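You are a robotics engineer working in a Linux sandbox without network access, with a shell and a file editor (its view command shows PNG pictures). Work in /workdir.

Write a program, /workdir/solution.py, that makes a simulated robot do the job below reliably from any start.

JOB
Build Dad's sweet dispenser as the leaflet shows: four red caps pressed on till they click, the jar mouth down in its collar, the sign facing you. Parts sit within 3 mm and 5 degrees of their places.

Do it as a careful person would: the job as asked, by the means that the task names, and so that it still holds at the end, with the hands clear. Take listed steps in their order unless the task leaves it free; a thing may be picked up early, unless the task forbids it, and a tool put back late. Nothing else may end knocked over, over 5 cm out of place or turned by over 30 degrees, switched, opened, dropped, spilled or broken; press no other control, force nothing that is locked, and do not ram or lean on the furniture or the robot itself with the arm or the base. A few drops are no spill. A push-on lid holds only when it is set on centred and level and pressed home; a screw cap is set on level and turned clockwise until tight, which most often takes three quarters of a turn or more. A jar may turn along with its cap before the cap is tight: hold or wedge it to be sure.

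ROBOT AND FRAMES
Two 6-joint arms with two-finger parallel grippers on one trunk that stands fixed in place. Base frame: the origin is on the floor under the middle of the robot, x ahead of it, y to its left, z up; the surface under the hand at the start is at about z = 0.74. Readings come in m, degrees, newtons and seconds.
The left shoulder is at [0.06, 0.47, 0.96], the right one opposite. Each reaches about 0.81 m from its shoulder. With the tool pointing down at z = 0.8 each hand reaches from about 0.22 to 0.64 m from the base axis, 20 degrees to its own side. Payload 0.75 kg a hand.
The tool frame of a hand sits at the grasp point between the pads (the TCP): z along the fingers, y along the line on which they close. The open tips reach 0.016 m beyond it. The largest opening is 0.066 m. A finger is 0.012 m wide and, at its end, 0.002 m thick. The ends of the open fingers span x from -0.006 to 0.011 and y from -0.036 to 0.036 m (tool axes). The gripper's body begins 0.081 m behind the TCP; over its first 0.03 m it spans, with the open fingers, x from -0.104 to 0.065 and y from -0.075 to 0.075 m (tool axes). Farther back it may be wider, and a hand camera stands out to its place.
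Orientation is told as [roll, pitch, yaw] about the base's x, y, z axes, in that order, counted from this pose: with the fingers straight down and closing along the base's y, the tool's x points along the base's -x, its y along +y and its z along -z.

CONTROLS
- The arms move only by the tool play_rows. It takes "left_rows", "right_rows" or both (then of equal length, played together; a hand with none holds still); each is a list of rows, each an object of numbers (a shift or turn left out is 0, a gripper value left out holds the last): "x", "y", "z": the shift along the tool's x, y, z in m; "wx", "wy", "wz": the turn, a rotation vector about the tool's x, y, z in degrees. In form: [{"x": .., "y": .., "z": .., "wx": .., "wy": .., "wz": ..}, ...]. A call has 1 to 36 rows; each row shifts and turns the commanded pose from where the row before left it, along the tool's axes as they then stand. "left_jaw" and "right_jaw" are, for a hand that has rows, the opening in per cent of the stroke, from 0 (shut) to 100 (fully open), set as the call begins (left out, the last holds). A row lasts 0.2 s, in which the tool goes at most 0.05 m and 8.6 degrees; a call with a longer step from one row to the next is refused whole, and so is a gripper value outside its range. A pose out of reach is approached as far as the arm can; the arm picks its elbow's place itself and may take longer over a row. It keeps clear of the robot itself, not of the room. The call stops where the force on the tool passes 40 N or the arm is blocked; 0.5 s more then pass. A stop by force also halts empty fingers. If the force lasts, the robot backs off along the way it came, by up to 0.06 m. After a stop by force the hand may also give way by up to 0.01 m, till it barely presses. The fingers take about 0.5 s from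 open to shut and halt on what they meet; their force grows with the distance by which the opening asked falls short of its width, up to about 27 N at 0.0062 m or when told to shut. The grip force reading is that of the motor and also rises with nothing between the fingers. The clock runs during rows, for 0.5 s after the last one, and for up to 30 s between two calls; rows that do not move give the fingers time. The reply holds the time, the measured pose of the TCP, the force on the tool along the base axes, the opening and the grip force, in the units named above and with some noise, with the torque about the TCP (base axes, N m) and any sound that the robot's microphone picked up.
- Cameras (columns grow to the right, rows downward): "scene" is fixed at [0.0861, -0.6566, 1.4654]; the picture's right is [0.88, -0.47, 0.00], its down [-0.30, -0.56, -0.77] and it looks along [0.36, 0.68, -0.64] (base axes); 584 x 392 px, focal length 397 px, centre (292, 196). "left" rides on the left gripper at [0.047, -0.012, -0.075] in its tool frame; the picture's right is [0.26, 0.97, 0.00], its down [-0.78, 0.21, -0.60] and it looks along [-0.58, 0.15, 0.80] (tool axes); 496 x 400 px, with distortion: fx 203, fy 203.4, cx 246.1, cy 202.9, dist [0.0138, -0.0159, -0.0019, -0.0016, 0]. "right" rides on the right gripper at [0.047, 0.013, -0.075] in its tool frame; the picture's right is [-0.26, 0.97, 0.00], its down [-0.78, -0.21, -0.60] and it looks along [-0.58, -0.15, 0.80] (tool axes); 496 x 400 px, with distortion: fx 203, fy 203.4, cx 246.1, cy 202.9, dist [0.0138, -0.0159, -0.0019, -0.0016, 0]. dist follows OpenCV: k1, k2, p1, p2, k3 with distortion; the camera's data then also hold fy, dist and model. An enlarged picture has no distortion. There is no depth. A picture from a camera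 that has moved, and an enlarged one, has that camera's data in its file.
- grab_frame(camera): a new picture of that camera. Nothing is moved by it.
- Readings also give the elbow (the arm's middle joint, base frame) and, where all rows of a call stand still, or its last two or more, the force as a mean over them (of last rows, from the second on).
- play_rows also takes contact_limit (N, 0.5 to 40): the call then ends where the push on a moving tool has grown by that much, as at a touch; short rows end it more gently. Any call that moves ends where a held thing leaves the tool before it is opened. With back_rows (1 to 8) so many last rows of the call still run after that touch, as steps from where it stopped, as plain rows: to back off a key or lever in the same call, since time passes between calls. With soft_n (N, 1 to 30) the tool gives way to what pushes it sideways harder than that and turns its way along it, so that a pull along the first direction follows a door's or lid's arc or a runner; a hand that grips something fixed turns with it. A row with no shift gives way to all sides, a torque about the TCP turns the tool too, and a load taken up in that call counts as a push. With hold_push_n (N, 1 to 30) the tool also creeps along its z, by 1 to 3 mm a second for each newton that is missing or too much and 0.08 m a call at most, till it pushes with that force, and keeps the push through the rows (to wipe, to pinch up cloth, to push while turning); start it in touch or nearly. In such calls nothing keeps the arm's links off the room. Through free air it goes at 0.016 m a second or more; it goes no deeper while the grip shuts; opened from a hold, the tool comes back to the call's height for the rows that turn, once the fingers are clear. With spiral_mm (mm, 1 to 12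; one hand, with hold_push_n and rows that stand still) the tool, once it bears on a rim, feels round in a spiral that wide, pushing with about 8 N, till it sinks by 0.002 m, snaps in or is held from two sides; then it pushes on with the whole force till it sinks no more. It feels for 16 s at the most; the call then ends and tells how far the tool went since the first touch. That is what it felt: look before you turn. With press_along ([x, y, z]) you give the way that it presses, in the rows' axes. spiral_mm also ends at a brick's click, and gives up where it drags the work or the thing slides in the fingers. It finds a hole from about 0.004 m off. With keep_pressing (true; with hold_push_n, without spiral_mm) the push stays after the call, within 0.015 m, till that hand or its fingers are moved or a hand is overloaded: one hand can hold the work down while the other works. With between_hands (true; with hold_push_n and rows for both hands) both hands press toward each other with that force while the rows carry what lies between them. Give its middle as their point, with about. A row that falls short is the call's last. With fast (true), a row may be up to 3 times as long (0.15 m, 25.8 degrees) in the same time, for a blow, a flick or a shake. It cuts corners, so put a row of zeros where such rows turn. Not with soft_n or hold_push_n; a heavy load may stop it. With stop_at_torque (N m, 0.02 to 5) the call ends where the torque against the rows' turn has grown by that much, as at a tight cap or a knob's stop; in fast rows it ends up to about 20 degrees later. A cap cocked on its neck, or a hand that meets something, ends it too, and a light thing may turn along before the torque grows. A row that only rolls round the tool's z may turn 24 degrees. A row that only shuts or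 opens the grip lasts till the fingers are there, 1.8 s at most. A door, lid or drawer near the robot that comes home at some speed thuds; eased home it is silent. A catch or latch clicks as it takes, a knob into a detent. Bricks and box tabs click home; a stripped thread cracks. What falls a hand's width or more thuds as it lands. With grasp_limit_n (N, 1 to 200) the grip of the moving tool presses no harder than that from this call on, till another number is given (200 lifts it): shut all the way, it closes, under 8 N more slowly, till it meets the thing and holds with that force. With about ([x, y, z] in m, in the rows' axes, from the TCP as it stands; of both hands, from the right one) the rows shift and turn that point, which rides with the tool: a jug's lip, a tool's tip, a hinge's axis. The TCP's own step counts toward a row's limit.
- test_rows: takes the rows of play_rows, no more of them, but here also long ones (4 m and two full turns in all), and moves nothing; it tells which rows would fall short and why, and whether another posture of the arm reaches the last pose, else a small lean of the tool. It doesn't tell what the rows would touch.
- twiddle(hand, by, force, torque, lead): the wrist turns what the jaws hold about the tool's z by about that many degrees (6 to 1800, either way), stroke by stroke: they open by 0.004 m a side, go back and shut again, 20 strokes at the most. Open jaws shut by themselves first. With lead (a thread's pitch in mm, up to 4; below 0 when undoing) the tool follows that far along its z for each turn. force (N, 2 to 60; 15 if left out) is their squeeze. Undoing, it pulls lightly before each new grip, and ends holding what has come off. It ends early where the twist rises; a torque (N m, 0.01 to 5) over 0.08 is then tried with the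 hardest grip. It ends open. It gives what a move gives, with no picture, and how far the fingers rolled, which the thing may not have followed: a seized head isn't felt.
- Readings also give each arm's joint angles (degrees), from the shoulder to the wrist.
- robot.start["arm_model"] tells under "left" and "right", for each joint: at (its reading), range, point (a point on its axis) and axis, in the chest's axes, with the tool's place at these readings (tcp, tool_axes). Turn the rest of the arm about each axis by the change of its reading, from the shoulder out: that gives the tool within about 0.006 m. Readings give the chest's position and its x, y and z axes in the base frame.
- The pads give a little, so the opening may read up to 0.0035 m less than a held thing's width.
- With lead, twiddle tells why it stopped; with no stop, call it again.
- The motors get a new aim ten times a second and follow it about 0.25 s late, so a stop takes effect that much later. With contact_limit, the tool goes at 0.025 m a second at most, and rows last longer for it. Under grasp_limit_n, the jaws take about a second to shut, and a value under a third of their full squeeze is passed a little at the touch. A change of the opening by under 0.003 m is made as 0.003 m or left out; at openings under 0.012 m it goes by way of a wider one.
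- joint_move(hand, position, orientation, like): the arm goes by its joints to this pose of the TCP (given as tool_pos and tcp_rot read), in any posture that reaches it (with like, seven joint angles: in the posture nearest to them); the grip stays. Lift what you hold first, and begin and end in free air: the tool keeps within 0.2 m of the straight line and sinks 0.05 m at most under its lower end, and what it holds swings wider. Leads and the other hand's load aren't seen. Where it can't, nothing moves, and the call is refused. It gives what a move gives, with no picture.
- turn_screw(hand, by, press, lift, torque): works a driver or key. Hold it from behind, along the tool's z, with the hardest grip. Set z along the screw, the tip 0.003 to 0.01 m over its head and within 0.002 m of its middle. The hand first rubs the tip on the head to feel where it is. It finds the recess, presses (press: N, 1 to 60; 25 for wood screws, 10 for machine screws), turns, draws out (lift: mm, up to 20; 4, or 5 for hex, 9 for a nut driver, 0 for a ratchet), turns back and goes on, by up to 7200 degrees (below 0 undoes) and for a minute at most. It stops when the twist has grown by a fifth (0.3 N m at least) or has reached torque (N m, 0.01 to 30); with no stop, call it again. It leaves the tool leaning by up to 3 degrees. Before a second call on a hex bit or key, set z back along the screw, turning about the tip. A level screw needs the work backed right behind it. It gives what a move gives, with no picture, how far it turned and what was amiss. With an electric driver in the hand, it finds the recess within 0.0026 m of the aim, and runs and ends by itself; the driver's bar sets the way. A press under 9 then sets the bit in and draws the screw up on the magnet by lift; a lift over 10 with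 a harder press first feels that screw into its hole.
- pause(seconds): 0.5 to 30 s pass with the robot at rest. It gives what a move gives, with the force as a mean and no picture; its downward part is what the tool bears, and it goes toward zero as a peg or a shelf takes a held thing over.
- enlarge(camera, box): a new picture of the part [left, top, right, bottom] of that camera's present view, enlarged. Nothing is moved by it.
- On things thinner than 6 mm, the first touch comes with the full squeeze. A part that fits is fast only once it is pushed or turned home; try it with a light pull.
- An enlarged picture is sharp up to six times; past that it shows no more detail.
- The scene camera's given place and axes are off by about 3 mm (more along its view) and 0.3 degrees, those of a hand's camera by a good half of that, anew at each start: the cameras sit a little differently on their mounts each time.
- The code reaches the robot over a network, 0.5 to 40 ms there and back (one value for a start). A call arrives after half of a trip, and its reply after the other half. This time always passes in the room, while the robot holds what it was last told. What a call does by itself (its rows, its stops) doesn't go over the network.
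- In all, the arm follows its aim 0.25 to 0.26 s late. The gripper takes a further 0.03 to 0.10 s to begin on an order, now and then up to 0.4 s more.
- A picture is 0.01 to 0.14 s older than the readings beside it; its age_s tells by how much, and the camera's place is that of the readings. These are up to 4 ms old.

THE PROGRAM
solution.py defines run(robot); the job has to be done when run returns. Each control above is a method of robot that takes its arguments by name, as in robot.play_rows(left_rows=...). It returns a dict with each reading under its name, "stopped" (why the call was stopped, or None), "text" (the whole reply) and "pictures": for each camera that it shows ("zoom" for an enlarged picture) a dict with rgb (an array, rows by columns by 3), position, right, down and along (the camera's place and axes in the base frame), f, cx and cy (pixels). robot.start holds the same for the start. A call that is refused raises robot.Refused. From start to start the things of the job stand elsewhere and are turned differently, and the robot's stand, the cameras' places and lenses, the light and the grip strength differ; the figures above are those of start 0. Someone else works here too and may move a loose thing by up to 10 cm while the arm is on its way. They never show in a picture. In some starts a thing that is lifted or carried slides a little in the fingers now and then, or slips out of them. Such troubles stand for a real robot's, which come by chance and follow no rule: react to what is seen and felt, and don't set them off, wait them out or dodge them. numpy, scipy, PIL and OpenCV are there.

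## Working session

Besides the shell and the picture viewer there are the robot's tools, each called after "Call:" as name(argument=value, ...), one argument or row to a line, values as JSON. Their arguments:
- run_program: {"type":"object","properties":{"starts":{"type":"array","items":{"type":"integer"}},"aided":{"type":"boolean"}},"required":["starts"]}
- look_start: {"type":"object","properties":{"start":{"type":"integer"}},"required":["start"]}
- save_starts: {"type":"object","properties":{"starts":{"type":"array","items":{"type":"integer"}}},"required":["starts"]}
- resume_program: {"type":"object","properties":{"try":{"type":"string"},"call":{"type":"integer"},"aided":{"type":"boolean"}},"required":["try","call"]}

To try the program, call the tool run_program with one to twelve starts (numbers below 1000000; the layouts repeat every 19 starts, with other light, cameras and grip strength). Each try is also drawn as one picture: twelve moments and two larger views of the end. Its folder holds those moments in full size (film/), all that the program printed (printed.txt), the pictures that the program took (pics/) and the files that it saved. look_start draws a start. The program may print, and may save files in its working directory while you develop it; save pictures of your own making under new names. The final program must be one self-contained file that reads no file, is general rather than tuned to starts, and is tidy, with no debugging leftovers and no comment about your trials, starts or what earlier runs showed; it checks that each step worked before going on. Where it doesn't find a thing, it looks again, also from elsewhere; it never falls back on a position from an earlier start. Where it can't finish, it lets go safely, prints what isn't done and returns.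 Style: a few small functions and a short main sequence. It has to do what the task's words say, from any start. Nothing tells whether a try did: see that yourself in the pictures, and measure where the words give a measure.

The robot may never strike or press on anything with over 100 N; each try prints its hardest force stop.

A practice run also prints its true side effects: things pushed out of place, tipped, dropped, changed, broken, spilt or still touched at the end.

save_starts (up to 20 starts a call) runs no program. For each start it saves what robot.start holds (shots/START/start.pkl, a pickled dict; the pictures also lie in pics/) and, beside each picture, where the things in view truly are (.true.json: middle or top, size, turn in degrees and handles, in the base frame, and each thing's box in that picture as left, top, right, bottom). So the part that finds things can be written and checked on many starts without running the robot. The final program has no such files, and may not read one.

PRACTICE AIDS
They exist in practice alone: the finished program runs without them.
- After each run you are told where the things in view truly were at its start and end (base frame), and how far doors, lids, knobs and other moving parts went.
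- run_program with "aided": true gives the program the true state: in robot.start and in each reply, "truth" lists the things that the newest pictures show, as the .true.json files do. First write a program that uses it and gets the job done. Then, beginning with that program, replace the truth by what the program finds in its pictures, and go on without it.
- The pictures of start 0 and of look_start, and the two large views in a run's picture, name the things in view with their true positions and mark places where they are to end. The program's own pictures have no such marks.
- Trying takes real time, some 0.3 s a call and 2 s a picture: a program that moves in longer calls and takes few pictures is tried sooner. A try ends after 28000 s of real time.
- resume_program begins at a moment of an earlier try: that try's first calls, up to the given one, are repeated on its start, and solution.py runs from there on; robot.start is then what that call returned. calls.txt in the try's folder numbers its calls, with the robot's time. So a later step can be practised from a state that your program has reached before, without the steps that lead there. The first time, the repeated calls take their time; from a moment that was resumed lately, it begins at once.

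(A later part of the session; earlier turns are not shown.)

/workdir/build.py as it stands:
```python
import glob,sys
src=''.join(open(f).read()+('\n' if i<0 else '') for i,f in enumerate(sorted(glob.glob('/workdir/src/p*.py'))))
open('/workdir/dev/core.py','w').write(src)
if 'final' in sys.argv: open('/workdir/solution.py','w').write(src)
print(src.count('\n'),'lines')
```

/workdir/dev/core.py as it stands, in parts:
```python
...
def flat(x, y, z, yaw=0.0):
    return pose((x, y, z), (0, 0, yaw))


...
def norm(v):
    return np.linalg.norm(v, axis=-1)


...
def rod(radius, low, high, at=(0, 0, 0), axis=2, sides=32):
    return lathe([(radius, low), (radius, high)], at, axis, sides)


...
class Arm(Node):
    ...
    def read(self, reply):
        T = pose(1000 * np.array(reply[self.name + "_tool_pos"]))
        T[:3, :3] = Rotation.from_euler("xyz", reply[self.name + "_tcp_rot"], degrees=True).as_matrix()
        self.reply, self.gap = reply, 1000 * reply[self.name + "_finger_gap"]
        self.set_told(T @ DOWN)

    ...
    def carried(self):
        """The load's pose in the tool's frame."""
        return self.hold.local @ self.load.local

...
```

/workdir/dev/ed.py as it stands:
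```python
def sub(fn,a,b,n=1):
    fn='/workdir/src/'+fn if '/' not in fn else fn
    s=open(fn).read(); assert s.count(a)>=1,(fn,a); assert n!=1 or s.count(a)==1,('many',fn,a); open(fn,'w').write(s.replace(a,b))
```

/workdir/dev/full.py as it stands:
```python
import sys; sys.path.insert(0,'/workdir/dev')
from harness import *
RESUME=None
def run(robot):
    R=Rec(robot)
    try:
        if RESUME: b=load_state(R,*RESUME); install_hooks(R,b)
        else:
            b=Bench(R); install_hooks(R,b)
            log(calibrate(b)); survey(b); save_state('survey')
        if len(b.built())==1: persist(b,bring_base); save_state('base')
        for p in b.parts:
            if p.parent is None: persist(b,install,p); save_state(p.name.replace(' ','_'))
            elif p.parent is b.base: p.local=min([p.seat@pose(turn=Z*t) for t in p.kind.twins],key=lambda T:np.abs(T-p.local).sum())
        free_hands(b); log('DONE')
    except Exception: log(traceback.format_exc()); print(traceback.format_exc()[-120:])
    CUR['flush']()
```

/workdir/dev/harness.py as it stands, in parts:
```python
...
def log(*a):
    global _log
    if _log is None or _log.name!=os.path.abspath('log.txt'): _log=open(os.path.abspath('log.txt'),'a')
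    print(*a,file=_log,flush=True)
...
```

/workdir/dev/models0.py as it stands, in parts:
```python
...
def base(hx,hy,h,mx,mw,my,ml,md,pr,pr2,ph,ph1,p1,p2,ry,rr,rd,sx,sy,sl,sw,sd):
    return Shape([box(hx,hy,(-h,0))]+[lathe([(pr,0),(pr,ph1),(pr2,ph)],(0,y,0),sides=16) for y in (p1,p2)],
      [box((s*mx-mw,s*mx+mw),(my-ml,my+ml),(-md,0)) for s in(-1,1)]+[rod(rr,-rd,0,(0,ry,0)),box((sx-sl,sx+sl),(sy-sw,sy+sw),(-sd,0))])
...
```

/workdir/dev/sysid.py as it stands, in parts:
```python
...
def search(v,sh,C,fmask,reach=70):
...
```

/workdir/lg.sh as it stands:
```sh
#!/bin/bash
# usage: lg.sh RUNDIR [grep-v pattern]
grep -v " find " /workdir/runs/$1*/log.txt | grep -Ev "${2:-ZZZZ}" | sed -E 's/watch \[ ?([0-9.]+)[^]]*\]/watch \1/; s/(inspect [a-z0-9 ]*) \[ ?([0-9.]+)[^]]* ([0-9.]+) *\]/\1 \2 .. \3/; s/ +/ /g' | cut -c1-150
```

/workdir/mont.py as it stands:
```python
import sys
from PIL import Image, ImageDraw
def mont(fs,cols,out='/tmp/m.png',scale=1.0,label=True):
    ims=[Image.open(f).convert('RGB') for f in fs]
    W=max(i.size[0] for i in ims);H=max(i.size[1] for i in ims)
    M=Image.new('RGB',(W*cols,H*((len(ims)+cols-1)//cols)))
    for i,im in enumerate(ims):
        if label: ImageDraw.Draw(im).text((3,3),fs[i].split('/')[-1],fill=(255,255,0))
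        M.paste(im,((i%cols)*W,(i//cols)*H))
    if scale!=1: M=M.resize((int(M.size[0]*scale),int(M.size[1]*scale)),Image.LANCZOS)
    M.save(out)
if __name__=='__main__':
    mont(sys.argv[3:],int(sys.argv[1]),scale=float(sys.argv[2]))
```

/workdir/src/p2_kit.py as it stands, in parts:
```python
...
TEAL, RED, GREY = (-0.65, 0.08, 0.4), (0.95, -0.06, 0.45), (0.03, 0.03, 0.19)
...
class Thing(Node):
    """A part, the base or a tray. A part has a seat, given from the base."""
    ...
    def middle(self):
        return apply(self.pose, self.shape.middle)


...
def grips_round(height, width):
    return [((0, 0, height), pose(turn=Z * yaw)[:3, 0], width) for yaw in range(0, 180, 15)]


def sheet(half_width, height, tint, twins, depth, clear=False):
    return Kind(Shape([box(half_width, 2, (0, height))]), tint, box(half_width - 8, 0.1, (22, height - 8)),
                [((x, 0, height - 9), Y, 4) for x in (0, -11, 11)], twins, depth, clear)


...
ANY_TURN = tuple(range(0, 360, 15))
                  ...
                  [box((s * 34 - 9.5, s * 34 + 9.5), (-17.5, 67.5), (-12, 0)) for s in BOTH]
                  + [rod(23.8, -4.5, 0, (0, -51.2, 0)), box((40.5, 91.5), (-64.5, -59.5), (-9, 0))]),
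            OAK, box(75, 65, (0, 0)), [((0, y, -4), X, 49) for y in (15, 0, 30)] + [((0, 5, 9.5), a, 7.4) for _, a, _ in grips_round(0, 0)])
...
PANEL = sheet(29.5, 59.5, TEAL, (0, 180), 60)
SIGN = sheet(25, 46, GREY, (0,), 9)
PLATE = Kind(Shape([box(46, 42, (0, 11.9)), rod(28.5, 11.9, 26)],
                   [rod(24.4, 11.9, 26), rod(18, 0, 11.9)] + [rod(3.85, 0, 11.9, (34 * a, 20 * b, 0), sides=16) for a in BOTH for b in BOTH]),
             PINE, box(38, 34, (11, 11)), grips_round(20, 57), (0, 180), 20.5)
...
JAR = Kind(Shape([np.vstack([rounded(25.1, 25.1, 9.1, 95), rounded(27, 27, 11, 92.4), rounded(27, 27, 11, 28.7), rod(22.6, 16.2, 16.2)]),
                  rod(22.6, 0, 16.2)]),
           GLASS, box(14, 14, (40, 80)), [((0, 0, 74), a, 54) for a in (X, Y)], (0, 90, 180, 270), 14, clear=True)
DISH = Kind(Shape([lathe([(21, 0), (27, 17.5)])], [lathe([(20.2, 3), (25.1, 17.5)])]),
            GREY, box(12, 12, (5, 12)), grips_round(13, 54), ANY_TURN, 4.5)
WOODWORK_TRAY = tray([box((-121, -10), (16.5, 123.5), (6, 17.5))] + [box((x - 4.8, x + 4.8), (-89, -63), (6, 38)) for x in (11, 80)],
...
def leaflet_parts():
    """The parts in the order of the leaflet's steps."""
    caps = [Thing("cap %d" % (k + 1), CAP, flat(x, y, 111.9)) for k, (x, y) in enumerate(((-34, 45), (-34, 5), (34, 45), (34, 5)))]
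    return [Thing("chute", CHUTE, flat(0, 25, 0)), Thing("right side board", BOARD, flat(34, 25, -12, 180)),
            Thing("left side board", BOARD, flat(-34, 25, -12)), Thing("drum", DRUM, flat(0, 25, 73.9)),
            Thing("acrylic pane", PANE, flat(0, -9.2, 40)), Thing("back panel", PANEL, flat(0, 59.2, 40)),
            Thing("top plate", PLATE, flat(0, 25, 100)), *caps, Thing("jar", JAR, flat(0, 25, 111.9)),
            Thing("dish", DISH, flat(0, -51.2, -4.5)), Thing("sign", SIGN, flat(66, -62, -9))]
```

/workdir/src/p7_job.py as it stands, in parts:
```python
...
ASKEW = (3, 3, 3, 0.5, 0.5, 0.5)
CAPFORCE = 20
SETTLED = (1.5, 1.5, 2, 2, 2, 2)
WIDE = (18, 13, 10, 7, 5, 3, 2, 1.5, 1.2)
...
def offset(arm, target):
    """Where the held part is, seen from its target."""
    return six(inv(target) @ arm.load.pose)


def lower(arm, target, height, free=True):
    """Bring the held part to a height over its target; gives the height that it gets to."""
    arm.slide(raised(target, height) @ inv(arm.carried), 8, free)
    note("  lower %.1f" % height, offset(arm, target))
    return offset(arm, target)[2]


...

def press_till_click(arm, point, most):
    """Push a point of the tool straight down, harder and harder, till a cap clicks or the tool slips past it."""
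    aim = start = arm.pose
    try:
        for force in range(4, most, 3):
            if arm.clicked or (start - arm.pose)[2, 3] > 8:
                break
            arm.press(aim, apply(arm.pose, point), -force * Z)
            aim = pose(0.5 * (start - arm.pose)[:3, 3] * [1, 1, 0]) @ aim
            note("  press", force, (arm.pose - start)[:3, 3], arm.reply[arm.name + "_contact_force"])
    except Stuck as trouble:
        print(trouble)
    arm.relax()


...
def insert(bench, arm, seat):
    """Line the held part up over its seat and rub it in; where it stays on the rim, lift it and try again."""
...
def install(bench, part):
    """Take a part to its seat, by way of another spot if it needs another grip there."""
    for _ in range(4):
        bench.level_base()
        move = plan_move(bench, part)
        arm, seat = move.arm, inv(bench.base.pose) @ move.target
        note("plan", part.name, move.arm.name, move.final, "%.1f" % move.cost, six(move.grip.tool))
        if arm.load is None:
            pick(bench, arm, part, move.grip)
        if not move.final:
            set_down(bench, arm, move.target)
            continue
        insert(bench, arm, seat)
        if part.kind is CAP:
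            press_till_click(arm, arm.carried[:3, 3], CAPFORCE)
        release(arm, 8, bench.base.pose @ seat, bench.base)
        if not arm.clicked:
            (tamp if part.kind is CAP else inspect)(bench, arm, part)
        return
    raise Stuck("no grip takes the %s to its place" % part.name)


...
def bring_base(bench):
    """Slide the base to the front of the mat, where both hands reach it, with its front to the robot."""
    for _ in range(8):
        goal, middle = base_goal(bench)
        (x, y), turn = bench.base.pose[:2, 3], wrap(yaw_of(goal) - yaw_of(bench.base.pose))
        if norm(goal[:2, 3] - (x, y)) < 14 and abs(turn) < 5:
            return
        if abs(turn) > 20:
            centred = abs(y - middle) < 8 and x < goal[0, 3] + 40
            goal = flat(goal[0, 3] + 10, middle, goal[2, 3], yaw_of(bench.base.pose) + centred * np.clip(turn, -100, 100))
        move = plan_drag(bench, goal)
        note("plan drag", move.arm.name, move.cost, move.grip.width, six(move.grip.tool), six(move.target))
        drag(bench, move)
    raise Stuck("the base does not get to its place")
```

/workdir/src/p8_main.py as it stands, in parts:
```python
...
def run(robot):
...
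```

```bash
cd /workdir
./lg.sh 031 "lower|grasp|gap|in hand| press " | cut -c1-110; ./lg.sh 031 | grep -B1 -A1 "snap" | cut -c1-80
```

```text
#274 plan cap 1 right False 13.1 [ -0.3 1. 19.9 -137.6 105.6 12. ]
#288 watch 8.9 [ 1.6 -0.6 0.8 0.2 0.3 -0.1]
#295 plan cap 1 left True 5.9 [ -1.7 -6.4 17.8 -131.9 -101.2 -23.3]
#308 watch 9.4 [ 0.2 1.2 1.8 -0.4 0.2 -0.2]
#310 watch 9.4 [ 0.2 -0.1 0.4 -0.1 -0. -0. ]
#313 rub 3.6 [-0.7 -1.8 0.3 0.1 -0.3 0.1]
#314 TEXT heard: snap
#314 rub -5.0 [-0.8 0.6 -1.5 0.8 -0.3 0.4]
== state cap_1 call 319 time 698.1 646.0 cpu 10
#319 plan cap 2 right False 10.5 [ 0. -4.9 18.8 -122. -122. -10.7]
#334 watch 9.5 [-1. -0.8 1. -0. -0.2 -0.1]
#341 plan cap 2 left True 2.7 [ -1.7 -6.4 17.8 -131.9 -101.2 -23.3]
#353 watch 9.4 [ 1.3 1.3 2. -0. 0.1 -0.4]
#355 watch 9.4 [-0.2 0. -0. -0. -0. -0.1]
#358 rub 3.6 [-1.8 -1.4 0.8 -0.4 0. 0.1]
#359 rub -5.0 [-0.7 1.5 -1.1 0.4 -0.3 0. ]
#366 inspect cap 2 9.6 [ 0.4 -0.8 1.4 1.2 0.8 -0. ]
#374 TEXT heard: snap
== state cap_2 call 377 time 826.0 757.5 cpu 20
#377 plan cap 3 right False 15.4 [ -1. 0. 19.9 -179.3 0. 15.7]
#390 watch 9.4 [-0.7 -0.6 1. 0. 0.1 0.1]
#397 plan cap 3 right True 8.0 [ 8.1 -0. 16.5 -0. -150. -0. ]
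#407 watch 9.5 [-0.1 -0.6 1.6 -0.5 0.3 0.1]
#409 watch 9.5 [-0.2 0. -0.4 0.1 0. -0.1]
#412 rub 3.6 [-0.9 -0.7 2.2 0.1 0.1 0.1]
#413 TEXT heard: snap
#413 rub -5.0 [-2.9 0.1 0.8 0.6 0.9 -0.1]
== state cap_3 call 418 time 838.2 915.8 cpu 30
#418 plan cap 4 right True 6.5 [ -0.7 -0.7 19.9 162.2 67.2 -14.2]
#428 watch 9. [ 0.5 0.6 1.3 0. -0.3 0.3]
#430 watch 8.9 [ 0.3 0.1 0.1 -0.2 -0.1 0.2]
#433 rub 3.6 [ 2.2 -1.5 3.8 0.1 -0.1 0.5]
#434 TEXT heard: snap
#434 rub -4.8 [ 0.1 -2.1 0.2 -0.2 0.4 0.5]
== state cap_4 call 439 time 838.2 959.7 cpu 32
#439 plan jar right True 5.3 [ 0. -9.4 80.5 -104.1 -104.1 -37.9]
#449 watch 8.9 [-0.6 -0.2 0.7 -0.5 -0.1 -0.4]
#451 watch 8.9 [-0.4 -0.3 0.6 0.2 0.1 0.3]
#454 rub 9.0 [ 0.1 -2.5 5.8 -0.6 -0.3 0.1]
#455 rub -5.0 [-0.6 1.8 -0.1 0.5 -0.3 0.1]
#460 inspect jar 7.8 [-0.5 2.1 -1. 0.9 0.3 0.2]
#460 inspect again 9.6 [-0.7 1.1 -2.7 -1. 0. 0.4]
== state jar call 460 time 838.2 1002.8 cpu 34
#460 plan dish left True 2.8 [ 7. 4. 21. 39. -145.5 10.4]
#472 watch 7.7 [ 1.2 0.8 -0.4 -0.5 -0.1 -0.2]
#474 watch 7.7 [-0. 0.4 3.7 0.2 0.2 -0.2]
#477 rub -0.5 [-0.8 -0.4 0.1 0.3 0.1 0.2]
#478 rub -5.0 [-1. -1.4 -1.4 -0. 0.4 0.2]
#483 inspect dish 7.2 [-1.3 -0.1 -1.7 -0.7 0.2 -0.4]
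#483 inspect again 7.2 [-1.3 -0.1 -1.7 -0.7 0.3 -0.5]
== state dish call 483 time 1056.5 1008.3 cpu 36
#483 plan sign right True 1.7 [ 6.6 0. 46.3 -0. -160. -0. ]
#494 watch 9.6 [-0.5 -0.4 0.5 0.2 0.5 0.1]
#496 watch 8.8 [-0.8 -0.5 1.4 0.1 -0.3 0.1]
#499 rub 4.0 [-0.8 -1.6 3.9 0. -0.1 0.6]
#500 rub -5.0 [-1. -0.5 1.7 0.3 0.4 0.3]
#505 inspect sign 7.5 [-1.7 0. -1. 0. -0.4 1. ]
#505 inspect again 8.3 [-2.4 0.1 3.2 -0.4 2.8 0.6]
== state sign call 505 time 1064.4 1107.7 cpu 38
DONE
#313 rub 3.6 [-0.7 -1.8 0.3 0.1 -0.3 0.1]
#314 TEXT heard: snap
#314 rub -5.0 [-0.8 0.6 -1.5 0.8 -0.3 0.4]
--
#373 press 4 [-0.2 0.3 -0.2] [-3.5, 1.6, 6.5]
#374 TEXT heard: snap
#374 press 7 [-0.4 0.7 -1.2] [-2.5, 2.9, 9.1]
--
#412 rub 3.6 [-0.9 -0.7 2.2 0.1 0.1 0.1]
#413 TEXT heard: snap
#413 rub -5.0 [-2.9 0.1 0.8 0.6 0.9 -0.1]
--
#433 rub 3.6 [ 2.2 -1.5 3.8 0.1 -0.1 0.5]
#434 TEXT heard: snap
#434 rub -4.8 [ 0.1 -2.1 0.2 -0.2 0.4 0.5]
```

View /workdir/runs/031_start1/film.png

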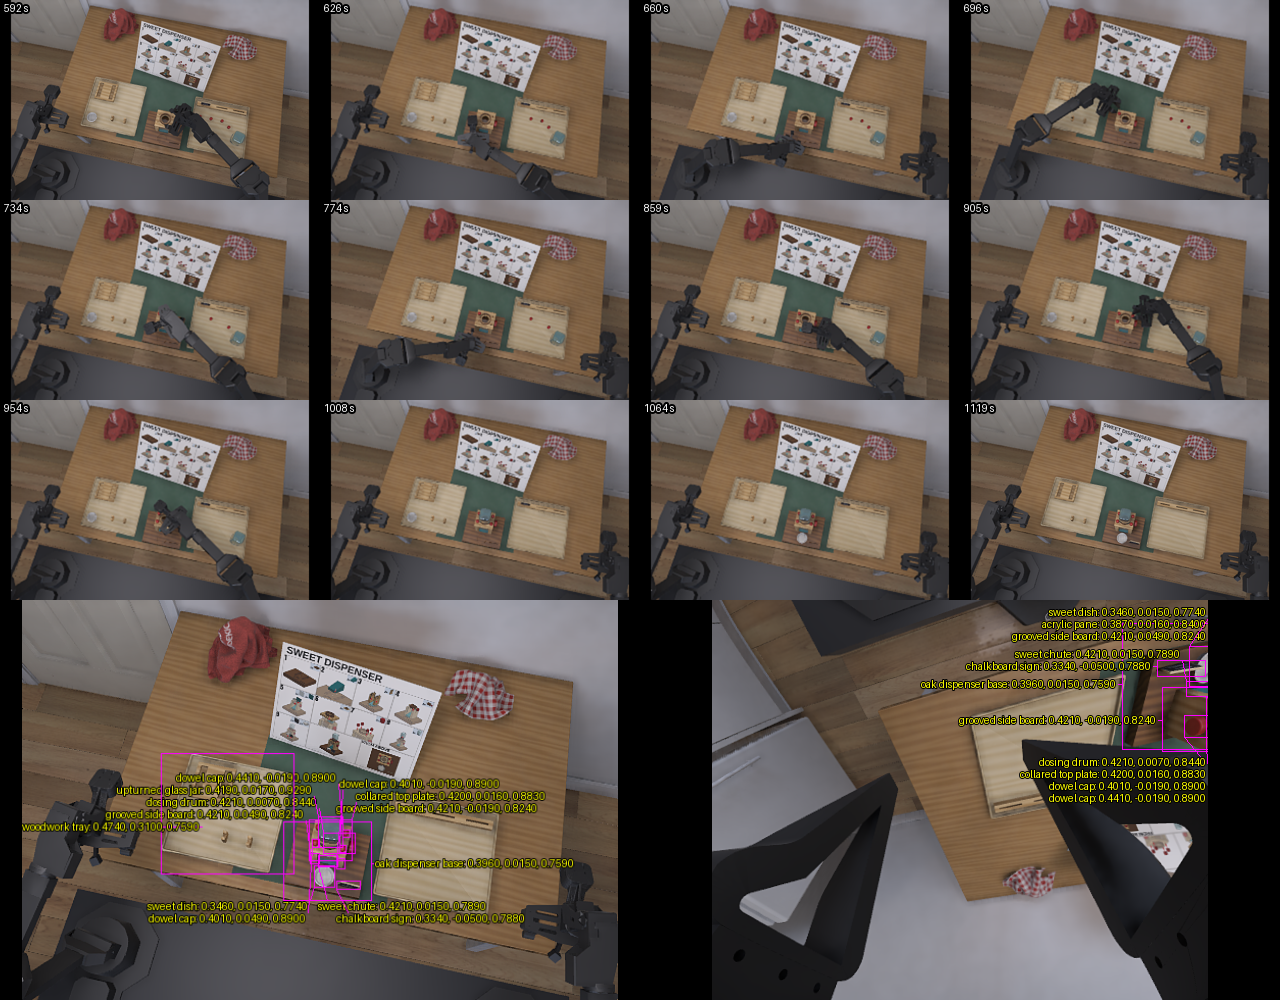

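```bash
cd /workdir && ls runs/031_start1 | grep -v state; python3 mont.py 2 0.8 runs/031_start1/v/{460,474,483,505}.jpg
```

```text
calls.txt
film
film.png
log.txt
moves.txt
pics
printed.txt
solution.py
v
```

View /tmp/m.png

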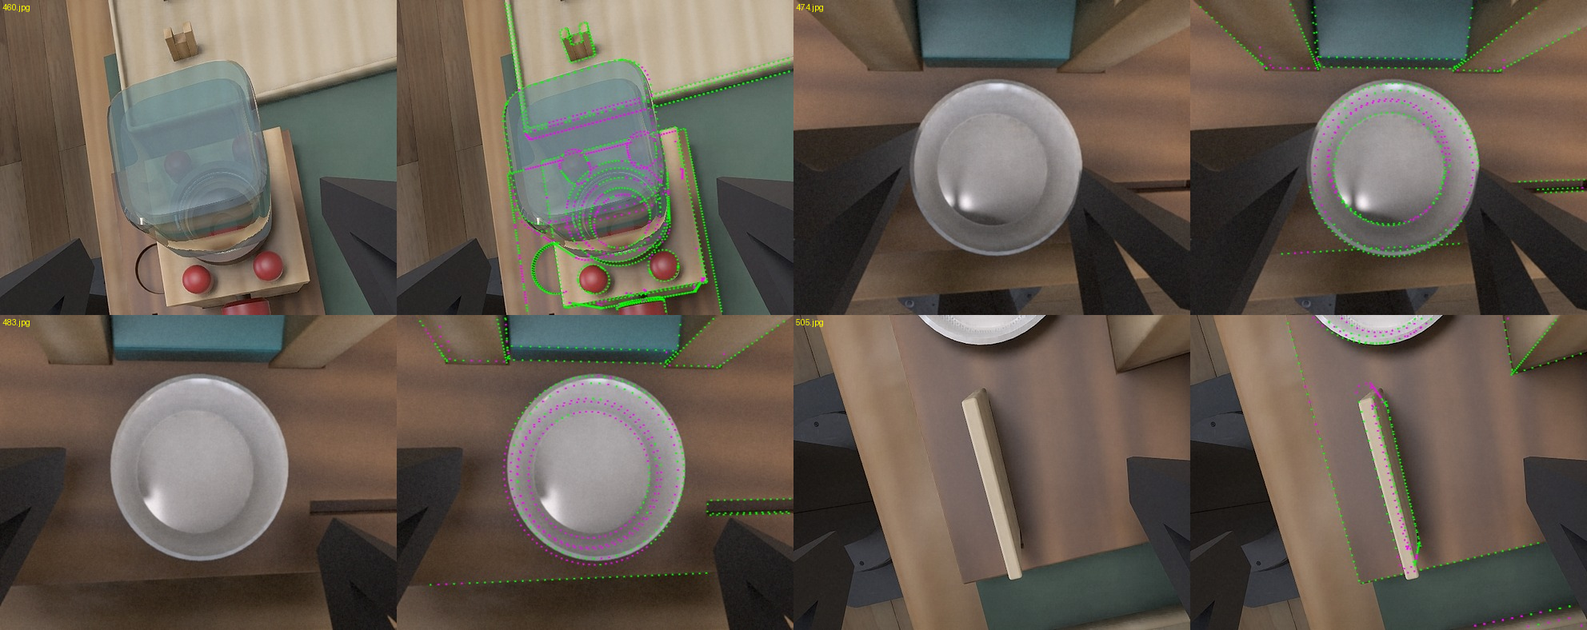

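```bash
cd /workdir && python3 - <<'E'
import sys; sys.path.insert(0,'dev')
from ed import sub
sub('p2_kit.py',"(-64.5, -59.5), (-9, 0))","(-64.5, -59.5), (-5, 0))")
sub('p2_kit.py',"rod(23.8, -4.5, 0, (0, -51.2, 0))","rod(23.8, -5, 0, (0, -51, 0))")
sub('p2_kit.py',"sheet(25, 46, GREY, (0,), 9)","sheet(25, 46, GREY, (0,), 5)")
sub('p2_kit.py',"grips_round(13, 54), ANY_TURN, 4.5)","grips_round(13, 54), ANY_TURN, 5)")
sub('p2_kit.py',"flat(0, -51.2, -4.5)), Thing(\"sign\", SIGN, flat(66, -62, -9))","flat(0, -51, -5)), Thing(\"sign\", SIGN, flat(66, -62, -5))")
sub('p7_job.py','''def press_till_click(''','''def centre(arm, target):
    """Lift a part that has play in its seat off the bottom, and set it down in the middle."""
    for _ in range(5):
        if lower(arm, target, 3) > 1 and norm(offset(arm, target)[:2]) < 0.7:
            break
    lower(arm, target, -1, False)


def press_till_click(''')
sub('p7_job.py','''            press_till_click(arm, arm.carried[:3, 3], CAPFORCE)
''','''            press_till_click(arm, arm.carried[:3, 3], 17)
        elif part.kind in (PLATE, JAR, DISH):
            centre(arm, bench.base.pose @ seat)
''')
sub('p7_job.py',"CAPFORCE = 20\n","")
E
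python3 build.py; cp dev/full.py solution.py; sed 's#^RESUME=None#RESUME=("/workdir/runs/024_start1/state_chute.pkl",1)#' dev/full.py > solution.py;  python3 dev/drysol.py | tail -3| cut -c1-150; grep -c STUCK /tmp/dry/log.txt; cp dev/full.py solution.py
cat > sm.py <<'E'
# compact summary of runs: python3 sm.py 032
import sys,glob,re
for d in sorted(glob.glob('/workdir/runs/%s*'%sys.argv[1])):
    try: L=open(d+'/log.txt').read().split('\n')
    except FileNotFoundError: print(d,'no log'); continue
    out=[]; rubs=0; relay=0
    for l in L:
        if re.search(r'lower (\S+)',l) : pass
        if re.match(r'#\d+ +watch',l): rubs+=1
        if re.match(r'#\d+ plan .* False',l): relay+=1
        if 'plan drag' in l: out.append('d')
        if 'STUCK' in l: out.append('\n   <%s>'%re.sub(r'; the commanded.*|\(the readings.*|STUCK |stopped in ','',l)[:95])
        if 'inspect again' in l: out.append('?')
        if 'TEXT' in l and 'snap' not in l: out.append('[%s]'%l[:60].replace('TEXT heard: ',''))
        m=re.match(r'== state (\S+) call (\d+)',l)
        if m:
            n=rubs-relay-1; out.append(m[1][:2]+m[1][-1]+'*'*relay+(str(n) if n>1 else '').join('()' if n>1 else ('',''))); rubs=relay=0; last=l
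        if l.startswith('DONE'): out.append('DONE '+last.split('call')[1])
        if re.match(r'\S*(Error|Stuck)',l): out.append('\n   FAIL '+l[:100])
    print(d.split('/')[-1],' '.join(out))
E
python3 sm.py 031
```

```text
1660 lines
#501 inspect sign 9.0 [0. 0. 0. 0. 0. 0.]
== state sign call 501 time 0.0 0.0 cpu 39
DONE
0
031_start1 ca1* ca2* ca3* ca4 ? jar ? dih ? sin DONE  505 time 1064.4 1107.7 cpu 38
```

Call:
run_program(
  starts=[38,40,42,47,48,52],
)

```text
start 38: the program ran to its end; ended at 740 s after 324 calls; force stops 0; side effects: cd cheek1 is still touched; picture: runs/032_start38/film.png
truly, at the start (base frame, m): oak dispenser base middle [0.556, 0.034, 0.759], turned -95.0 degrees; sweet chute middle [0.545, 0.225, 0.765], turned -90.0 degrees; grooved side board middle [0.545, 0.34, 0.816], turned -90.0 degrees; grooved side board middle [0.545, 0.41, 0.816], turned -90.0 degrees; dosing drum middle [0.399, 0.258, 0.773], turned -90.0 degrees; dispenser panel middle [0.57, -0.27, 0.78], turned -91.0 degrees; acrylic pane middle [0.567, -0.362, 0.78], turned -91.0 degrees; collared top plate middle [0.385, -0.237, 0.759], turned -4.0 degrees; upturned glass jar middle [0.375, -0.371, 0.793], turned 89.0 degrees; sweet dish middle [0.382, 0.488, 0.749], turned -94.0 degrees; chalkboard sign middle [0.572, -0.178, 0.773], turned -91.0 degrees; dowel cap middle [0.502, -0.16, 0.754], turned -91.0 degrees; dowel cap middle [0.457, -0.304, 0.754], turned 67.0 degrees; dowel cap middle [0.501, -0.22, 0.754], turned -91.0 degrees; dowel cap middle [0.476, -0.351, 0.754], turned 119.0 degrees; woodwork tray middle [0.475, 0.31, 0.759], turned -90.0 degrees
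truly, at the end (base frame, m): oak dispenser base middle [0.39, 0.011, 0.759], turned -90.0 degrees; sweet chute middle [0.415, 0.011, 0.789], turned -91.0 degrees; grooved side board middle [0.545, 0.34, 0.816], turned -90.0 degrees; grooved side board middle [0.389, -0.275, 1.063], turned 23.0 degrees; dosing drum middle [0.399, 0.258, 0.773], turned -90.0 degrees; dispenser panel middle [0.57, -0.27, 0.78], turned -91.0 degrees; acrylic pane middle [0.567, -0.362, 0.78], turned -91.0 degrees; collared top plate middle [0.385, -0.237, 0.759], turned -4.0 degrees; upturned glass jar middle [0.375, -0.371, 0.793], turned 89.0 degrees; sweet dish middle [0.382, 0.488, 0.749], turned -94.0 degrees; chalkboard sign middle [0.572, -0.178, 0.773], turned -91.0 degrees; dowel cap middle [0.502, -0.16, 0.754], turned -91.0 degrees; dowel cap middle [0.457, -0.304, 0.754], turned 67.0 degrees; dowel cap middle [0.501, -0.22, 0.754], turned -91.0 degrees; dowel cap middle [0.476, -0.351, 0.754], turned 119.0 degrees; fittings tray middle [0.465, -0.267, 0.751], turned -91.0 degrees
r/dev/core.py", line 1074, in survey
    raise Stuck("a tray is not to be found")
core.Stuck: a tray is not to be found

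start 40: the program ran to its end; ended at 884 s after 376 calls; force stops 0; side effects: cd back is still touched; picture: runs/032_start40/film.png
truly, at the start (base frame, m): oak dispenser base middle [0.479, -0.019, 0.759], turned -100.0 degrees; sweet chute middle [0.497, 0.184, 0.765], turned -90.0 degrees; grooved side board middle [0.496, 0.299, 0.816], turned -90.0 degrees; grooved side board middle [0.496, 0.369, 0.816], turned -90.0 degrees; dosing drum middle [0.351, 0.216, 0.773], turned -90.0 degrees; dispenser panel middle [0.527, -0.329, 0.78], turned -93.0 degrees; acrylic pane middle [0.523, -0.421, 0.78], turned -93.0 degrees; collared top plate middle [0.365, -0.25, 0.759], turned -73.0 degrees; upturned glass jar middle [0.323, -0.439, 0.793], turned 107.0 degrees; sweet dish middle [0.332, 0.445, 0.749], turned -95.0 degrees; chalkboard sign middle [0.532, -0.237, 0.773], turned -93.0 degrees; dowel cap middle [0.463, -0.218, 0.754], turned -93.0 degrees; dowel cap middle [0.431, -0.351, 0.754], turned -120.0 degrees; dowel cap middle [0.46, -0.278, 0.754], turned -93.0 degrees; dowel cap middle [0.391, -0.384, 0.754], turned 55.0 degrees; fittings tray middle [0.423, -0.324, 0.751], turned -93.0 degrees
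truly, at the end (base frame, m): oak dispenser base middle [0.349, 0.002, 0.759], turned -92.0 degrees; sweet chute middle [0.374, 0.001, 0.789], turned -92.0 degrees; grooved side board middle [0.373, -0.033, 0.824], turned 88.0 degrees; grooved side board middle [0.375, 0.035, 0.824], turned -92.0 degrees; dosing drum middle [0.374, -0.007, 0.844], turned -91.0 degrees; dispenser panel middle [0.353, -0.351, 1.089], turned -89.0 degrees; acrylic pane middle [0.34, 0.003, 0.84], turned -91.0 degrees; collared top plate middle [0.365, -0.25, 0.759], turned -73.0 degrees; upturned glass jar middle [0.323, -0.439, 0.793], turned 107.0 degrees; sweet dish middle [0.332, 0.445, 0.749], turned -95.0 degrees; chalkboard sign middle [0.532, -0.237, 0.773], turned -93.0 degrees; dowel cap middle [0.463, -0.218, 0.754], turned -93.0 degrees; dowel cap middle [0.431, -0.351, 0.754], turned -120.0 degrees; dowel cap middle [0.46, -0.278, 0.754], turned -93.0 degrees; dowel cap middle [0.391, -0.384, 0.754], turned 55.0 degrees; fittings tray middle [0.423, -0.324, 0.751], turned -93.0 degrees
r/dev/core.py", line 1074, in survey
    raise Stuck("a tray is not to be found")
core.Stuck: a tray is not to be found

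start 42: the program ran to its end; ended at 277 s after 114 calls; force stops 0; side effects: none; picture: runs/032_start42/film.png
truly, at the start (base frame, m): oak dispenser base middle [0.437, -0.026, 0.759], turned -87.0 degrees; sweet chute middle [0.445, 0.175, 0.765], turned -90.0 degrees; grooved side board middle [0.445, 0.29, 0.816], turned -90.0 degrees; grooved side board middle [0.445, 0.36, 0.816], turned -90.0 degrees; dosing drum middle [0.299, 0.207, 0.773], turned -90.0 degrees; dispenser panel middle [0.481, -0.32, 0.78], turned -91.0 degrees; collared top plate middle [0.334, -0.226, 0.759], turned 161.0 degrees; upturned glass jar middle [0.292, -0.331, 0.793], turned 111.0 degrees; sweet dish middle [0.3, 0.355, 0.755], turned -90.0 degrees; chalkboard sign middle [0.483, -0.228, 0.773], turned -91.0 degrees; dowel cap middle [0.414, -0.211, 0.754], turned -91.0 degrees; dowel cap middle [0.383, -0.38, 0.754], turned 8.0 degrees; dowel cap middle [0.412, -0.271, 0.754], turned -91.0 degrees; dowel cap middle [0.393, -0.325, 0.754], turned -37.0 degrees; fittings tray middle [0.376, -0.318, 0.751], turned -91.0 degrees; woodwork tray middle [0.375, 0.26, 0.759], turned -90.0 degrees
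truly, at the end (base frame, m): oak dispenser base middle [0.437, -0.026, 0.759], turned -87.0 degrees; sweet chute middle [0.445, 0.175, 0.765], turned -90.0 degrees; grooved side board middle [0.445, 0.29, 0.816], turned -90.0 degrees; grooved side board middle [0.445, 0.36, 0.816], turned -90.0 degrees; dosing drum middle [0.299, 0.207, 0.773], turned -90.0 degrees; dispenser panel middle [0.481, -0.32, 0.78], turned -91.0 degrees; acrylic pane middle [0.478, -0.412, 0.78], turned -91.0 degrees; collared top plate middle [0.334, -0.226, 0.759], turned 161.0 degrees; upturned glass jar middle [0.292, -0.331, 0.793], turned 111.0 degrees; sweet dish middle [0.3, 0.355, 0.755], turned -90.0 degrees; chalkboard sign middle [0.483, -0.228, 0.773], turned -91.0 degrees; dowel cap middle [0.414, -0.211, 0.754], turned -91.0 degrees; dowel cap middle [0.383, -0.38, 0.754], turned 8.0 degrees; dowel cap middle [0.412, -0.271, 0.754], turned -91.0 degrees; dowel cap middle [0.393, -0.325, 0.754], turned -37.0 degrees; woodwork tray middle [0.375, 0.26, 0.759], turned -90.0 degrees
n survey
    raise Stuck("the %s is not to be found" % missing[0].name)
core.Stuck: the acrylic pane is not to be found

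start 47: the program ran to its end; ended at 1096 s after 506 calls; force stops 0; side effects: cd window is still touched; picture: runs/032_start47/film.png
truly, at the start (base frame, m): oak dispenser base middle [0.462, -0.077, 0.759], turned 156.0 degrees; sweet chute middle [0.495, 0.125, 0.765], turned -90.0 degrees; grooved side board middle [0.495, 0.24, 0.816], turned -90.0 degrees; grooved side board middle [0.495, 0.31, 0.816], turned -90.0 degrees; dosing drum middle [0.349, 0.157, 0.773], turned -90.0 degrees; dispenser panel middle [0.53, -0.37, 0.78], turned -90.0 degrees; acrylic pane middle [0.53, -0.462, 0.78], turned -90.0 degrees; collared top plate middle [0.353, -0.302, 0.759], turned 81.0 degrees; upturned glass jar middle [0.322, -0.462, 0.793], turned -161.0 degrees; sweet dish middle [0.376, 0.33, 0.755], turned -33.0 degrees; chalkboard sign middle [0.53, -0.278, 0.773], turned -90.0 degrees; dowel cap middle [0.46, -0.262, 0.754], turned -90.0 degrees; dowel cap middle [0.405, -0.422, 0.754], turned -123.0 degrees; dowel cap middle [0.46, -0.322, 0.754], turned -90.0 degrees; dowel cap middle [0.43, -0.381, 0.754], turned -69.0 degrees; woodwork tray middle [0.425, 0.21, 0.759], turned -90.0 degrees
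truly, at the end (base frame, m): oak dispenser base middle [0.349, -0.059, 0.759], turned -91.0 degrees; sweet chute middle [0.374, -0.06, 0.789], turned -90.0 degrees; grooved side board middle [0.374, -0.094, 0.824], turned 89.0 degrees; grooved side board middle [0.375, -0.026, 0.824], turned -91.0 degrees; dosing drum middle [0.375, -0.067, 0.844], turned -91.0 degrees; dispenser panel middle [0.53, -0.37, 0.78], turned -90.0 degrees; acrylic pane middle [0.269, -0.433, 1.093], turned 0.0 degrees; collared top plate middle [0.353, -0.302, 0.759], turned 81.0 degrees; upturned glass jar middle [0.322, -0.462, 0.793], turned -161.0 degrees; sweet dish middle [0.375, 0.33, 0.755], turned -33.0 degrees; chalkboard sign middle [0.53, -0.278, 0.773], turned -90.0 degrees; dowel cap middle [0.46, -0.262, 0.754], turned -90.0 degrees; dowel cap middle [0.405, -0.422, 0.754], turned -123.0 degrees; dowel cap middle [0.46, -0.322, 0.754], turned -90.0 degrees; dowel cap middle [0.43, -0.381, 0.754], turned -69.0 degrees; woodwork tray middle [0.424, 0.21, 0.759], turned -90.0 degrees
 1083, in survey
    raise Stuck("the %s is not to be found" % missing[0].name)
core.Stuck: the sign is not to be found

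start 48: the program ran to its end; ended at 1005 s after 428 calls; force stops 0; side effects: cd top is still touched; picture: runs/032_start48/film.png
truly, at the start (base frame, m): oak dispenser base middle [0.604, -0.049, 0.759], turned -93.0 degrees; sweet chute middle [0.598, 0.178, 0.765], turned -88.0 degrees; grooved side board middle [0.595, 0.293, 0.816], turned -88.0 degrees; grooved side board middle [0.593, 0.363, 0.816], turned -88.0 degrees; dosing drum middle [0.451, 0.207, 0.773], turned -88.0 degrees; dispenser panel middle [0.63, -0.32, 0.78], turned -90.0 degrees; acrylic pane middle [0.63, -0.412, 0.78], turned -90.0 degrees; collared top plate middle [0.45, -0.24, 0.759], turned -90.0 degrees; upturned glass jar middle [0.454, -0.411, 0.793], turned 96.0 degrees; sweet dish middle [0.453, 0.324, 0.755], turned -139.0 degrees; chalkboard sign middle [0.63, -0.228, 0.773], turned -90.0 degrees; dowel cap middle [0.56, -0.212, 0.754], turned -90.0 degrees; dowel cap middle [0.486, -0.32, 0.754], turned -112.0 degrees; dowel cap middle [0.56, -0.272, 0.754], turned -90.0 degrees; dowel cap middle [0.523, -0.356, 0.754], turned 116.0 degrees; fittings tray middle [0.525, -0.32, 0.751], turned -90.0 degrees
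truly, at the end (base frame, m): oak dispenser base middle [0.409, -0.016, 0.759], turned -95.0 degrees; sweet chute middle [0.434, -0.018, 0.789], turned -94.0 degrees; grooved side board middle [0.431, -0.055, 0.824], turned 86.0 degrees; grooved side board middle [0.437, 0.018, 0.824], turned -95.0 degrees; dosing drum middle [0.433, -0.029, 0.845], turned -95.0 degrees; dispenser panel middle [0.606, -0.036, 0.742], turned 178.0 degrees; acrylic pane middle [0.4, -0.017, 0.836], turned -94.0 degrees; collared top plate middle [0.449, -0.323, 1.091], turned -68.0 degrees; upturned glass jar middle [0.458, -0.412, 0.793], turned 96.0 degrees; sweet dish middle [0.454, 0.324, 0.755], turned -139.0 degrees; chalkboard sign middle [0.635, -0.228, 0.773], turned -90.0 degrees; dowel cap middle [0.563, -0.212, 0.754], turned -89.0 degrees; dowel cap middle [0.564, -0.272, 0.754], turned -90.0 degrees; fittings tray middle [0.529, -0.321, 0.751], turned -90.0 degrees
r/dev/core.py", line 1074, in survey
    raise Stuck("a tray is not to be found")
core.Stuck: a tray is not to be found

start 52: the program ran to its end; ended at 1188 s after 534 calls; force stops 0; side effects: none; picture: runs/032_start52/film.png
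truly, at the start (base frame, m): oak dispenser base middle [0.414, -0.008, 0.759], turned -171.0 degrees; sweet chute middle [0.447, 0.175, 0.765], turned -89.0 degrees; grooved side board middle [0.446, 0.29, 0.816], turned -89.0 degrees; grooved side board middle [0.446, 0.36, 0.816], turned -89.0 degrees; dosing drum middle [0.301, 0.206, 0.773], turned -89.0 degrees; dispenser panel middle [0.48, -0.32, 0.78], turned -90.0 degrees; acrylic pane middle [0.48, -0.412, 0.78], turned -90.0 degrees; collared top plate middle [0.3, -0.24, 0.759], turned -90.0 degrees; upturned glass jar middle [0.314, -0.44, 0.793], turned 1.0 degrees; sweet dish middle [0.288, 0.329, 0.755], turned 9.0 degrees; chalkboard sign middle [0.48, -0.228, 0.773], turned -90.0 degrees; dowel cap middle [0.41, -0.212, 0.754], turned -90.0 degrees; dowel cap middle [0.376, -0.392, 0.754], turned -114.0 degrees; dowel cap middle [0.41, -0.272, 0.754], turned -90.0 degrees; dowel cap middle [0.372, -0.329, 0.754], turned 36.0 degrees; woodwork tray middle [0.377, 0.26, 0.759], turned -89.0 degrees
truly, at the end (base frame, m): oak dispenser base middle [0.292, -0.002, 0.759], turned -89.0 degrees; sweet chute middle [0.317, -0.002, 0.789], turned -89.0 degrees; grooved side board middle [0.317, 0.037, 0.825], turned -89.0 degrees; grooved side board middle [0.318, -0.04, 0.824], turned 91.0 degrees; dosing drum middle [0.317, -0.011, 0.845], turned -90.0 degrees; dispenser panel middle [0.48, -0.32, 0.78], turned -90.0 degrees; acrylic pane middle [0.288, 0.0, 0.858], turned -77.0 degrees; collared top plate middle [0.3, -0.24, 0.759], turned -90.0 degrees; upturned glass jar middle [0.314, -0.44, 0.793], turned 1.0 degrees; sweet dish middle [0.287, 0.329, 0.755], turned 9.0 degrees; chalkboard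 sign middle [0.48, -0.228, 0.773], turned -90.0 degrees; dowel cap middle [0.41, -0.212, 0.754], turned -90.0 degrees; dowel cap middle [0.41, -0.272, 0.754], turned -90.0 degrees; dowel cap middle [0.372, -0.329, 0.754], turned 36.0 degrees; fittings tray middle [0.375, -0.32, 0.751], turned -90.0 degrees; woodwork tray middle [0.375, 0.259, 0.759], turned -90.0 degrees
n survey
    raise Stuck("the %s is not to be found" % missing[0].name)
core.Stuck: the acrylic pane is not to be found
```

```bash
cd /workdir; python3 sm.py 032
```

```text
032_start38 suy d d bae che(2) 
   <#188 the right side board does not go in> 
   <#194 no grip takes the right side board to its place> 
   <#199 no grip takes the right side board to its place> 
   <#217 a tray is not to be found> 
   <#305 the back panel is not to be found> 
   <#324 a tray is not to be found> 
   FAIL core.Stuck: a tray is not to be found
032_start40 suy d 
   <#59 the base is not where it was> d bae che(4) rid(4) led(2) drm(4) ace 
   <#285 something is in the way of the right hand> 
   <#314 the back panel has slid in the fingers> 
   <#320 no grip takes the back panel to its place> 
   <#338 a tray is not to be found> 
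   <#357 a tray is not to be found> 
   <#376 a tray is not to be found> 
   FAIL core.Stuck: a tray is not to be found
032_start42 
   FAIL core.Stuck: the acrylic pane is not to be found
032_start47 suy d d d bae ? che rid*(3) 
   <#204 something is in the way of the left hand> led drm 
   <#261 the acrylic pane does not stand as planned> 
   <#274 something is in the way of the right hand> 
   <#284 the acrylic pane is not where it was> 
   <#334 the acrylic pane has slid in the fingers> 
   <#420 the sign is not to be found> 
   <#506 the sign is not to be found> 
   FAIL core.Stuck: the sign is not to be found
032_start48 suy d d bae che rid*(4) led(3) drm ace(2) ? bal 
   <#360 the top plate does not go in> 
   <#367 no grip takes the top plate to its place> 
   <#372 no grip takes the top plate to its place> 
   <#390 a tray is not to be found> 
   <#409 a tray is not to be found> 
   <#428 a tray is not to be found> 
   FAIL core.Stuck: a tray is not to be found
032_start52 suy d d d bae che(2) rid led drm ? 
   <#246 the acrylic pane does not sit right> 
   <#253 no grip takes the acrylic pane to its place> 
   <#259 no grip takes the acrylic pane to its place> 
   <#350 the acrylic pane is not to be found> 
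   <#442 the acrylic pane is not to be found> 
   <#534 the acrylic pane is not to be found> 
   FAIL core.Stuck: the acrylic pane is not to be found
```

```bash
cd /workdir && head -1 runs/032_start38/log.txt; ./lg.sh 032_start38 | awk -F'[# ]' '$2>=96 && $2<=195' | grep -v "in hand" | cut -c1-100; ls runs/032_start38/v/*.jpg | tr '\n' ' ' | sed 's#runs/032_start38/v/##g;s/.jpg//g'
```

```text
[1.3 0.9 1.2 0.8 0.7 0.6 0.6 0.6 0.7 1.2 0.9 1.2 2.4 1.7]
#100 grasp chute [ 0.4 1.2 0. -0.2 -0. 0.2]
#101 gap 47.2 48 [ 1. -0.2 0. ]
#104 watch 9.9 [-0.1 0. 0.5 -0. -0.1 -0. ]
#105 lower 20.5 [-2.5 5.5 22.8 0.1 -0.1 0.7]
#106 watch 9.9 [ 0.1 0.2 0.2 -0. -0. 0. ]
#107 lower 16.5 [-1.2 -0.2 15.9 -0.1 -0.1 0.2]
#108 lower 13.5 [-1.3 -0.5 13. -0.2 0. 0.2]
#109 rub 4.5 [ 1.9 3.9 8.9 0.7 -0.6 0.2]
#110 lower 20.5 [-0.6 0.7 18.7 0.1 0.3 -0.1]
#111 watch 9.9 [-0.3 -0.1 0. -0. 0. -0. ]
#112 lower 16.5 [-0.3 -0.4 14.9 -0. 0.3 -0.1]
#113 lower 13.5 [-1. 1.2 12.9 0. 0. -0.1]
#114 rub 4.5 [-1. -1. 3.3 -0.3 -0. 0.1]
#115 rub -5.0 [-0.4 0.3 -0. 0.2 -0.3 0.1]
#120 inspect chute 9.9 [ 0.7 0.5 -0. -0.5 -0. -0.1]
#120 plan right side board left False 6.7 [ 0. 3. 83. 127.3 -127.3 0. ]
#127 grasp right side board [ 1.4 -0.6 1.2 -0. 0.3 -0.2]
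#128 gap 17.5 17.8 [0.1 0.1 0. ]
#132 watch 9.6 [ 0.8 0.4 1.3 -0. 0.1 0.1]
#133 lower 10.0 [-0.6 0.3 10. 0.3 0.1 -0.1]
#134 lower 4.0 [ 1.9 -0.2 2.6 -0.2 -0. -0. ]
#135 lower -3.0 [ 0.3 1.8 1.2 0.3 -0.1 -0.1]
#139 plan right side board right True 2.6 [ 0. 8.1 80. 110.4 -110.4 29.6]
#146 grasp right side board [-0. -0.2 -0.3 0.1 -0. 0.2]
#147 gap 17.5 17.8 [0.8 0.9 0.1]
#151 watch 9.5 [-1.8 -0.4 0.7 -0. 0. -0.1]
#152 lower 23.0 [-2.6 1.6 20.9 0.3 0.4 0.3]
#153 watch 9.3 [-0.2 -0.1 0.1 -0.2 -0.1 -0.1]
#154 lower 19.0 [-0.3 -0.1 19.2 -0.2 0.2 0.2]
#155 lower 16.0 [-0.4 -0.9 15.6 0. 0.1 -0.1]
#156 rub 7.0 [ 1.8 0.8 10.1 -0.4 0.2 0.2]
#157 rub 5.1 [ 1.7 -0.1 9.4 -0.6 0.1 0.1]
#158 lower 23.0 [ 0.9 2.3 20.7 -0.2 0.4 0.3]
#159 watch 9.3 [-0.2 -0.2 0.4 -0.1 -0.2 -0. ]
#160 lower 19.0 [-2. 0.1 18.6 0. 0.6 0.2]
#161 lower 16.0 [ 1.5 -0.4 18. -0.1 -0.4 -0.3]
#162 rub 7.0 [-0.2 -3. 10.5 -0.6 -0.2 -0.3]
#163 rub 5.5 [ 0.1 -2.4 9.1 -0.4 -0.3 -0.3]
#164 lower 23.0 [-0.8 -1.5 20.2 0. 0.1 -0. ]
#165 watch 9.6 [-0.2 0.1 -0.1 -0.1 -0. 0. ]
#166 lower 19.0 [ 1.5 -1.5 21.4 -0.5 -0.3 0.1]
#167 lower 16.0 [-0.8 2.3 14.3 0.5 0.2 -0.2]
#168 rub 7.0 [-0.8 -0.5 9.5 -0.3 0.1 -0.3]
#169 rub 4.5 [-0.2 -0.2 8.3 -0.2 -0.1 -0.2]
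#170 lower 23.0 [-2. 0.4 19.5 0.2 0.4 -0.3]
#171 watch 9.5 [-0.1 -0.3 0.1 -0. -0.1 0. ]
#172 lower 19.0 [-0. -0.1 20.2 -0.2 -0.4 -0. ]
#173 lower 16.0 [ 0.9 1. 17.2 0.3 0.1 -0.3]
#174 rub 7.0 [-0.7 -3.1 9.6 -0.4 0.1 -0.3]
#175 rub 4.6 [-0.8 -3.5 9.5 -0.5 0.2 -0.3]
#176 lower 23.0 [-2. -0.2 16. 0.4 0.6 -0.1]
#177 watch 9.5 [ 0.1 0. -0.1 -0. -0. 0. ]
#178 lower 19.0 [ 0.3 -0.1 19.6 -0.1 0.2 -0. ]
#179 lower 16.0 [ 1. -2. 17.5 -0.1 -0.3 -0.1]
#180 rub 7.0 [ 0.3 -1.5 10.6 -0.6 0.3 0.2]
#181 rub 5.6 [ 0.9 -0.1 9.6 -0.4 0.1 0.1]
#182 lower 23.0 [-0.6 2.6 15.4 0.4 0.9 0.1]
#183 watch 9.4 [-0.1 0.1 -0. 0. -0.2 0. ]
#184 lower 19.0 [ 0.4 -0.9 19. -0.2 0.1 0. ]
#185 lower 16.0 [ 0.7 -1.1 17.8 -0.2 -0.1 -0. ]
#186 rub 7.0 [-1.9 -3.5 10.4 -0.4 0. -0.4]
#187 rub 5.4 [-1.6 -3.3 10. -0.3 -0.1 -0.3]
#188 lower 32.0 [-3.4 0.1 25.6 0.6 0.8 -0.1]
#188 STUCK the right side board does not go in
#194 STUCK no grip takes the right side board to its place
004 006 008 010 012 014 016 018 021 023 025 027 029 031 033 036 038 040 043 045 047 050 052 054 056 064 067 070 076 078 087 093 095 104 106 111 120 122 132 142 151 153 159 165 171 177 183 206 208 210 213 215 217 225 227 229 232 234 236 239 241 243 246 248 250 252 254 256 258 260 262 264 266 268 271 273 275 277 279 281 283 285 287 289 291 293 295 297 299 301 303 305 313 315 317 320 322 324 
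```

```bash
cd /workdir && python3 mont.py 2 0.8 runs/032_start38/v/{151,159,183,206}.jpg
```

```text
(no output)
```

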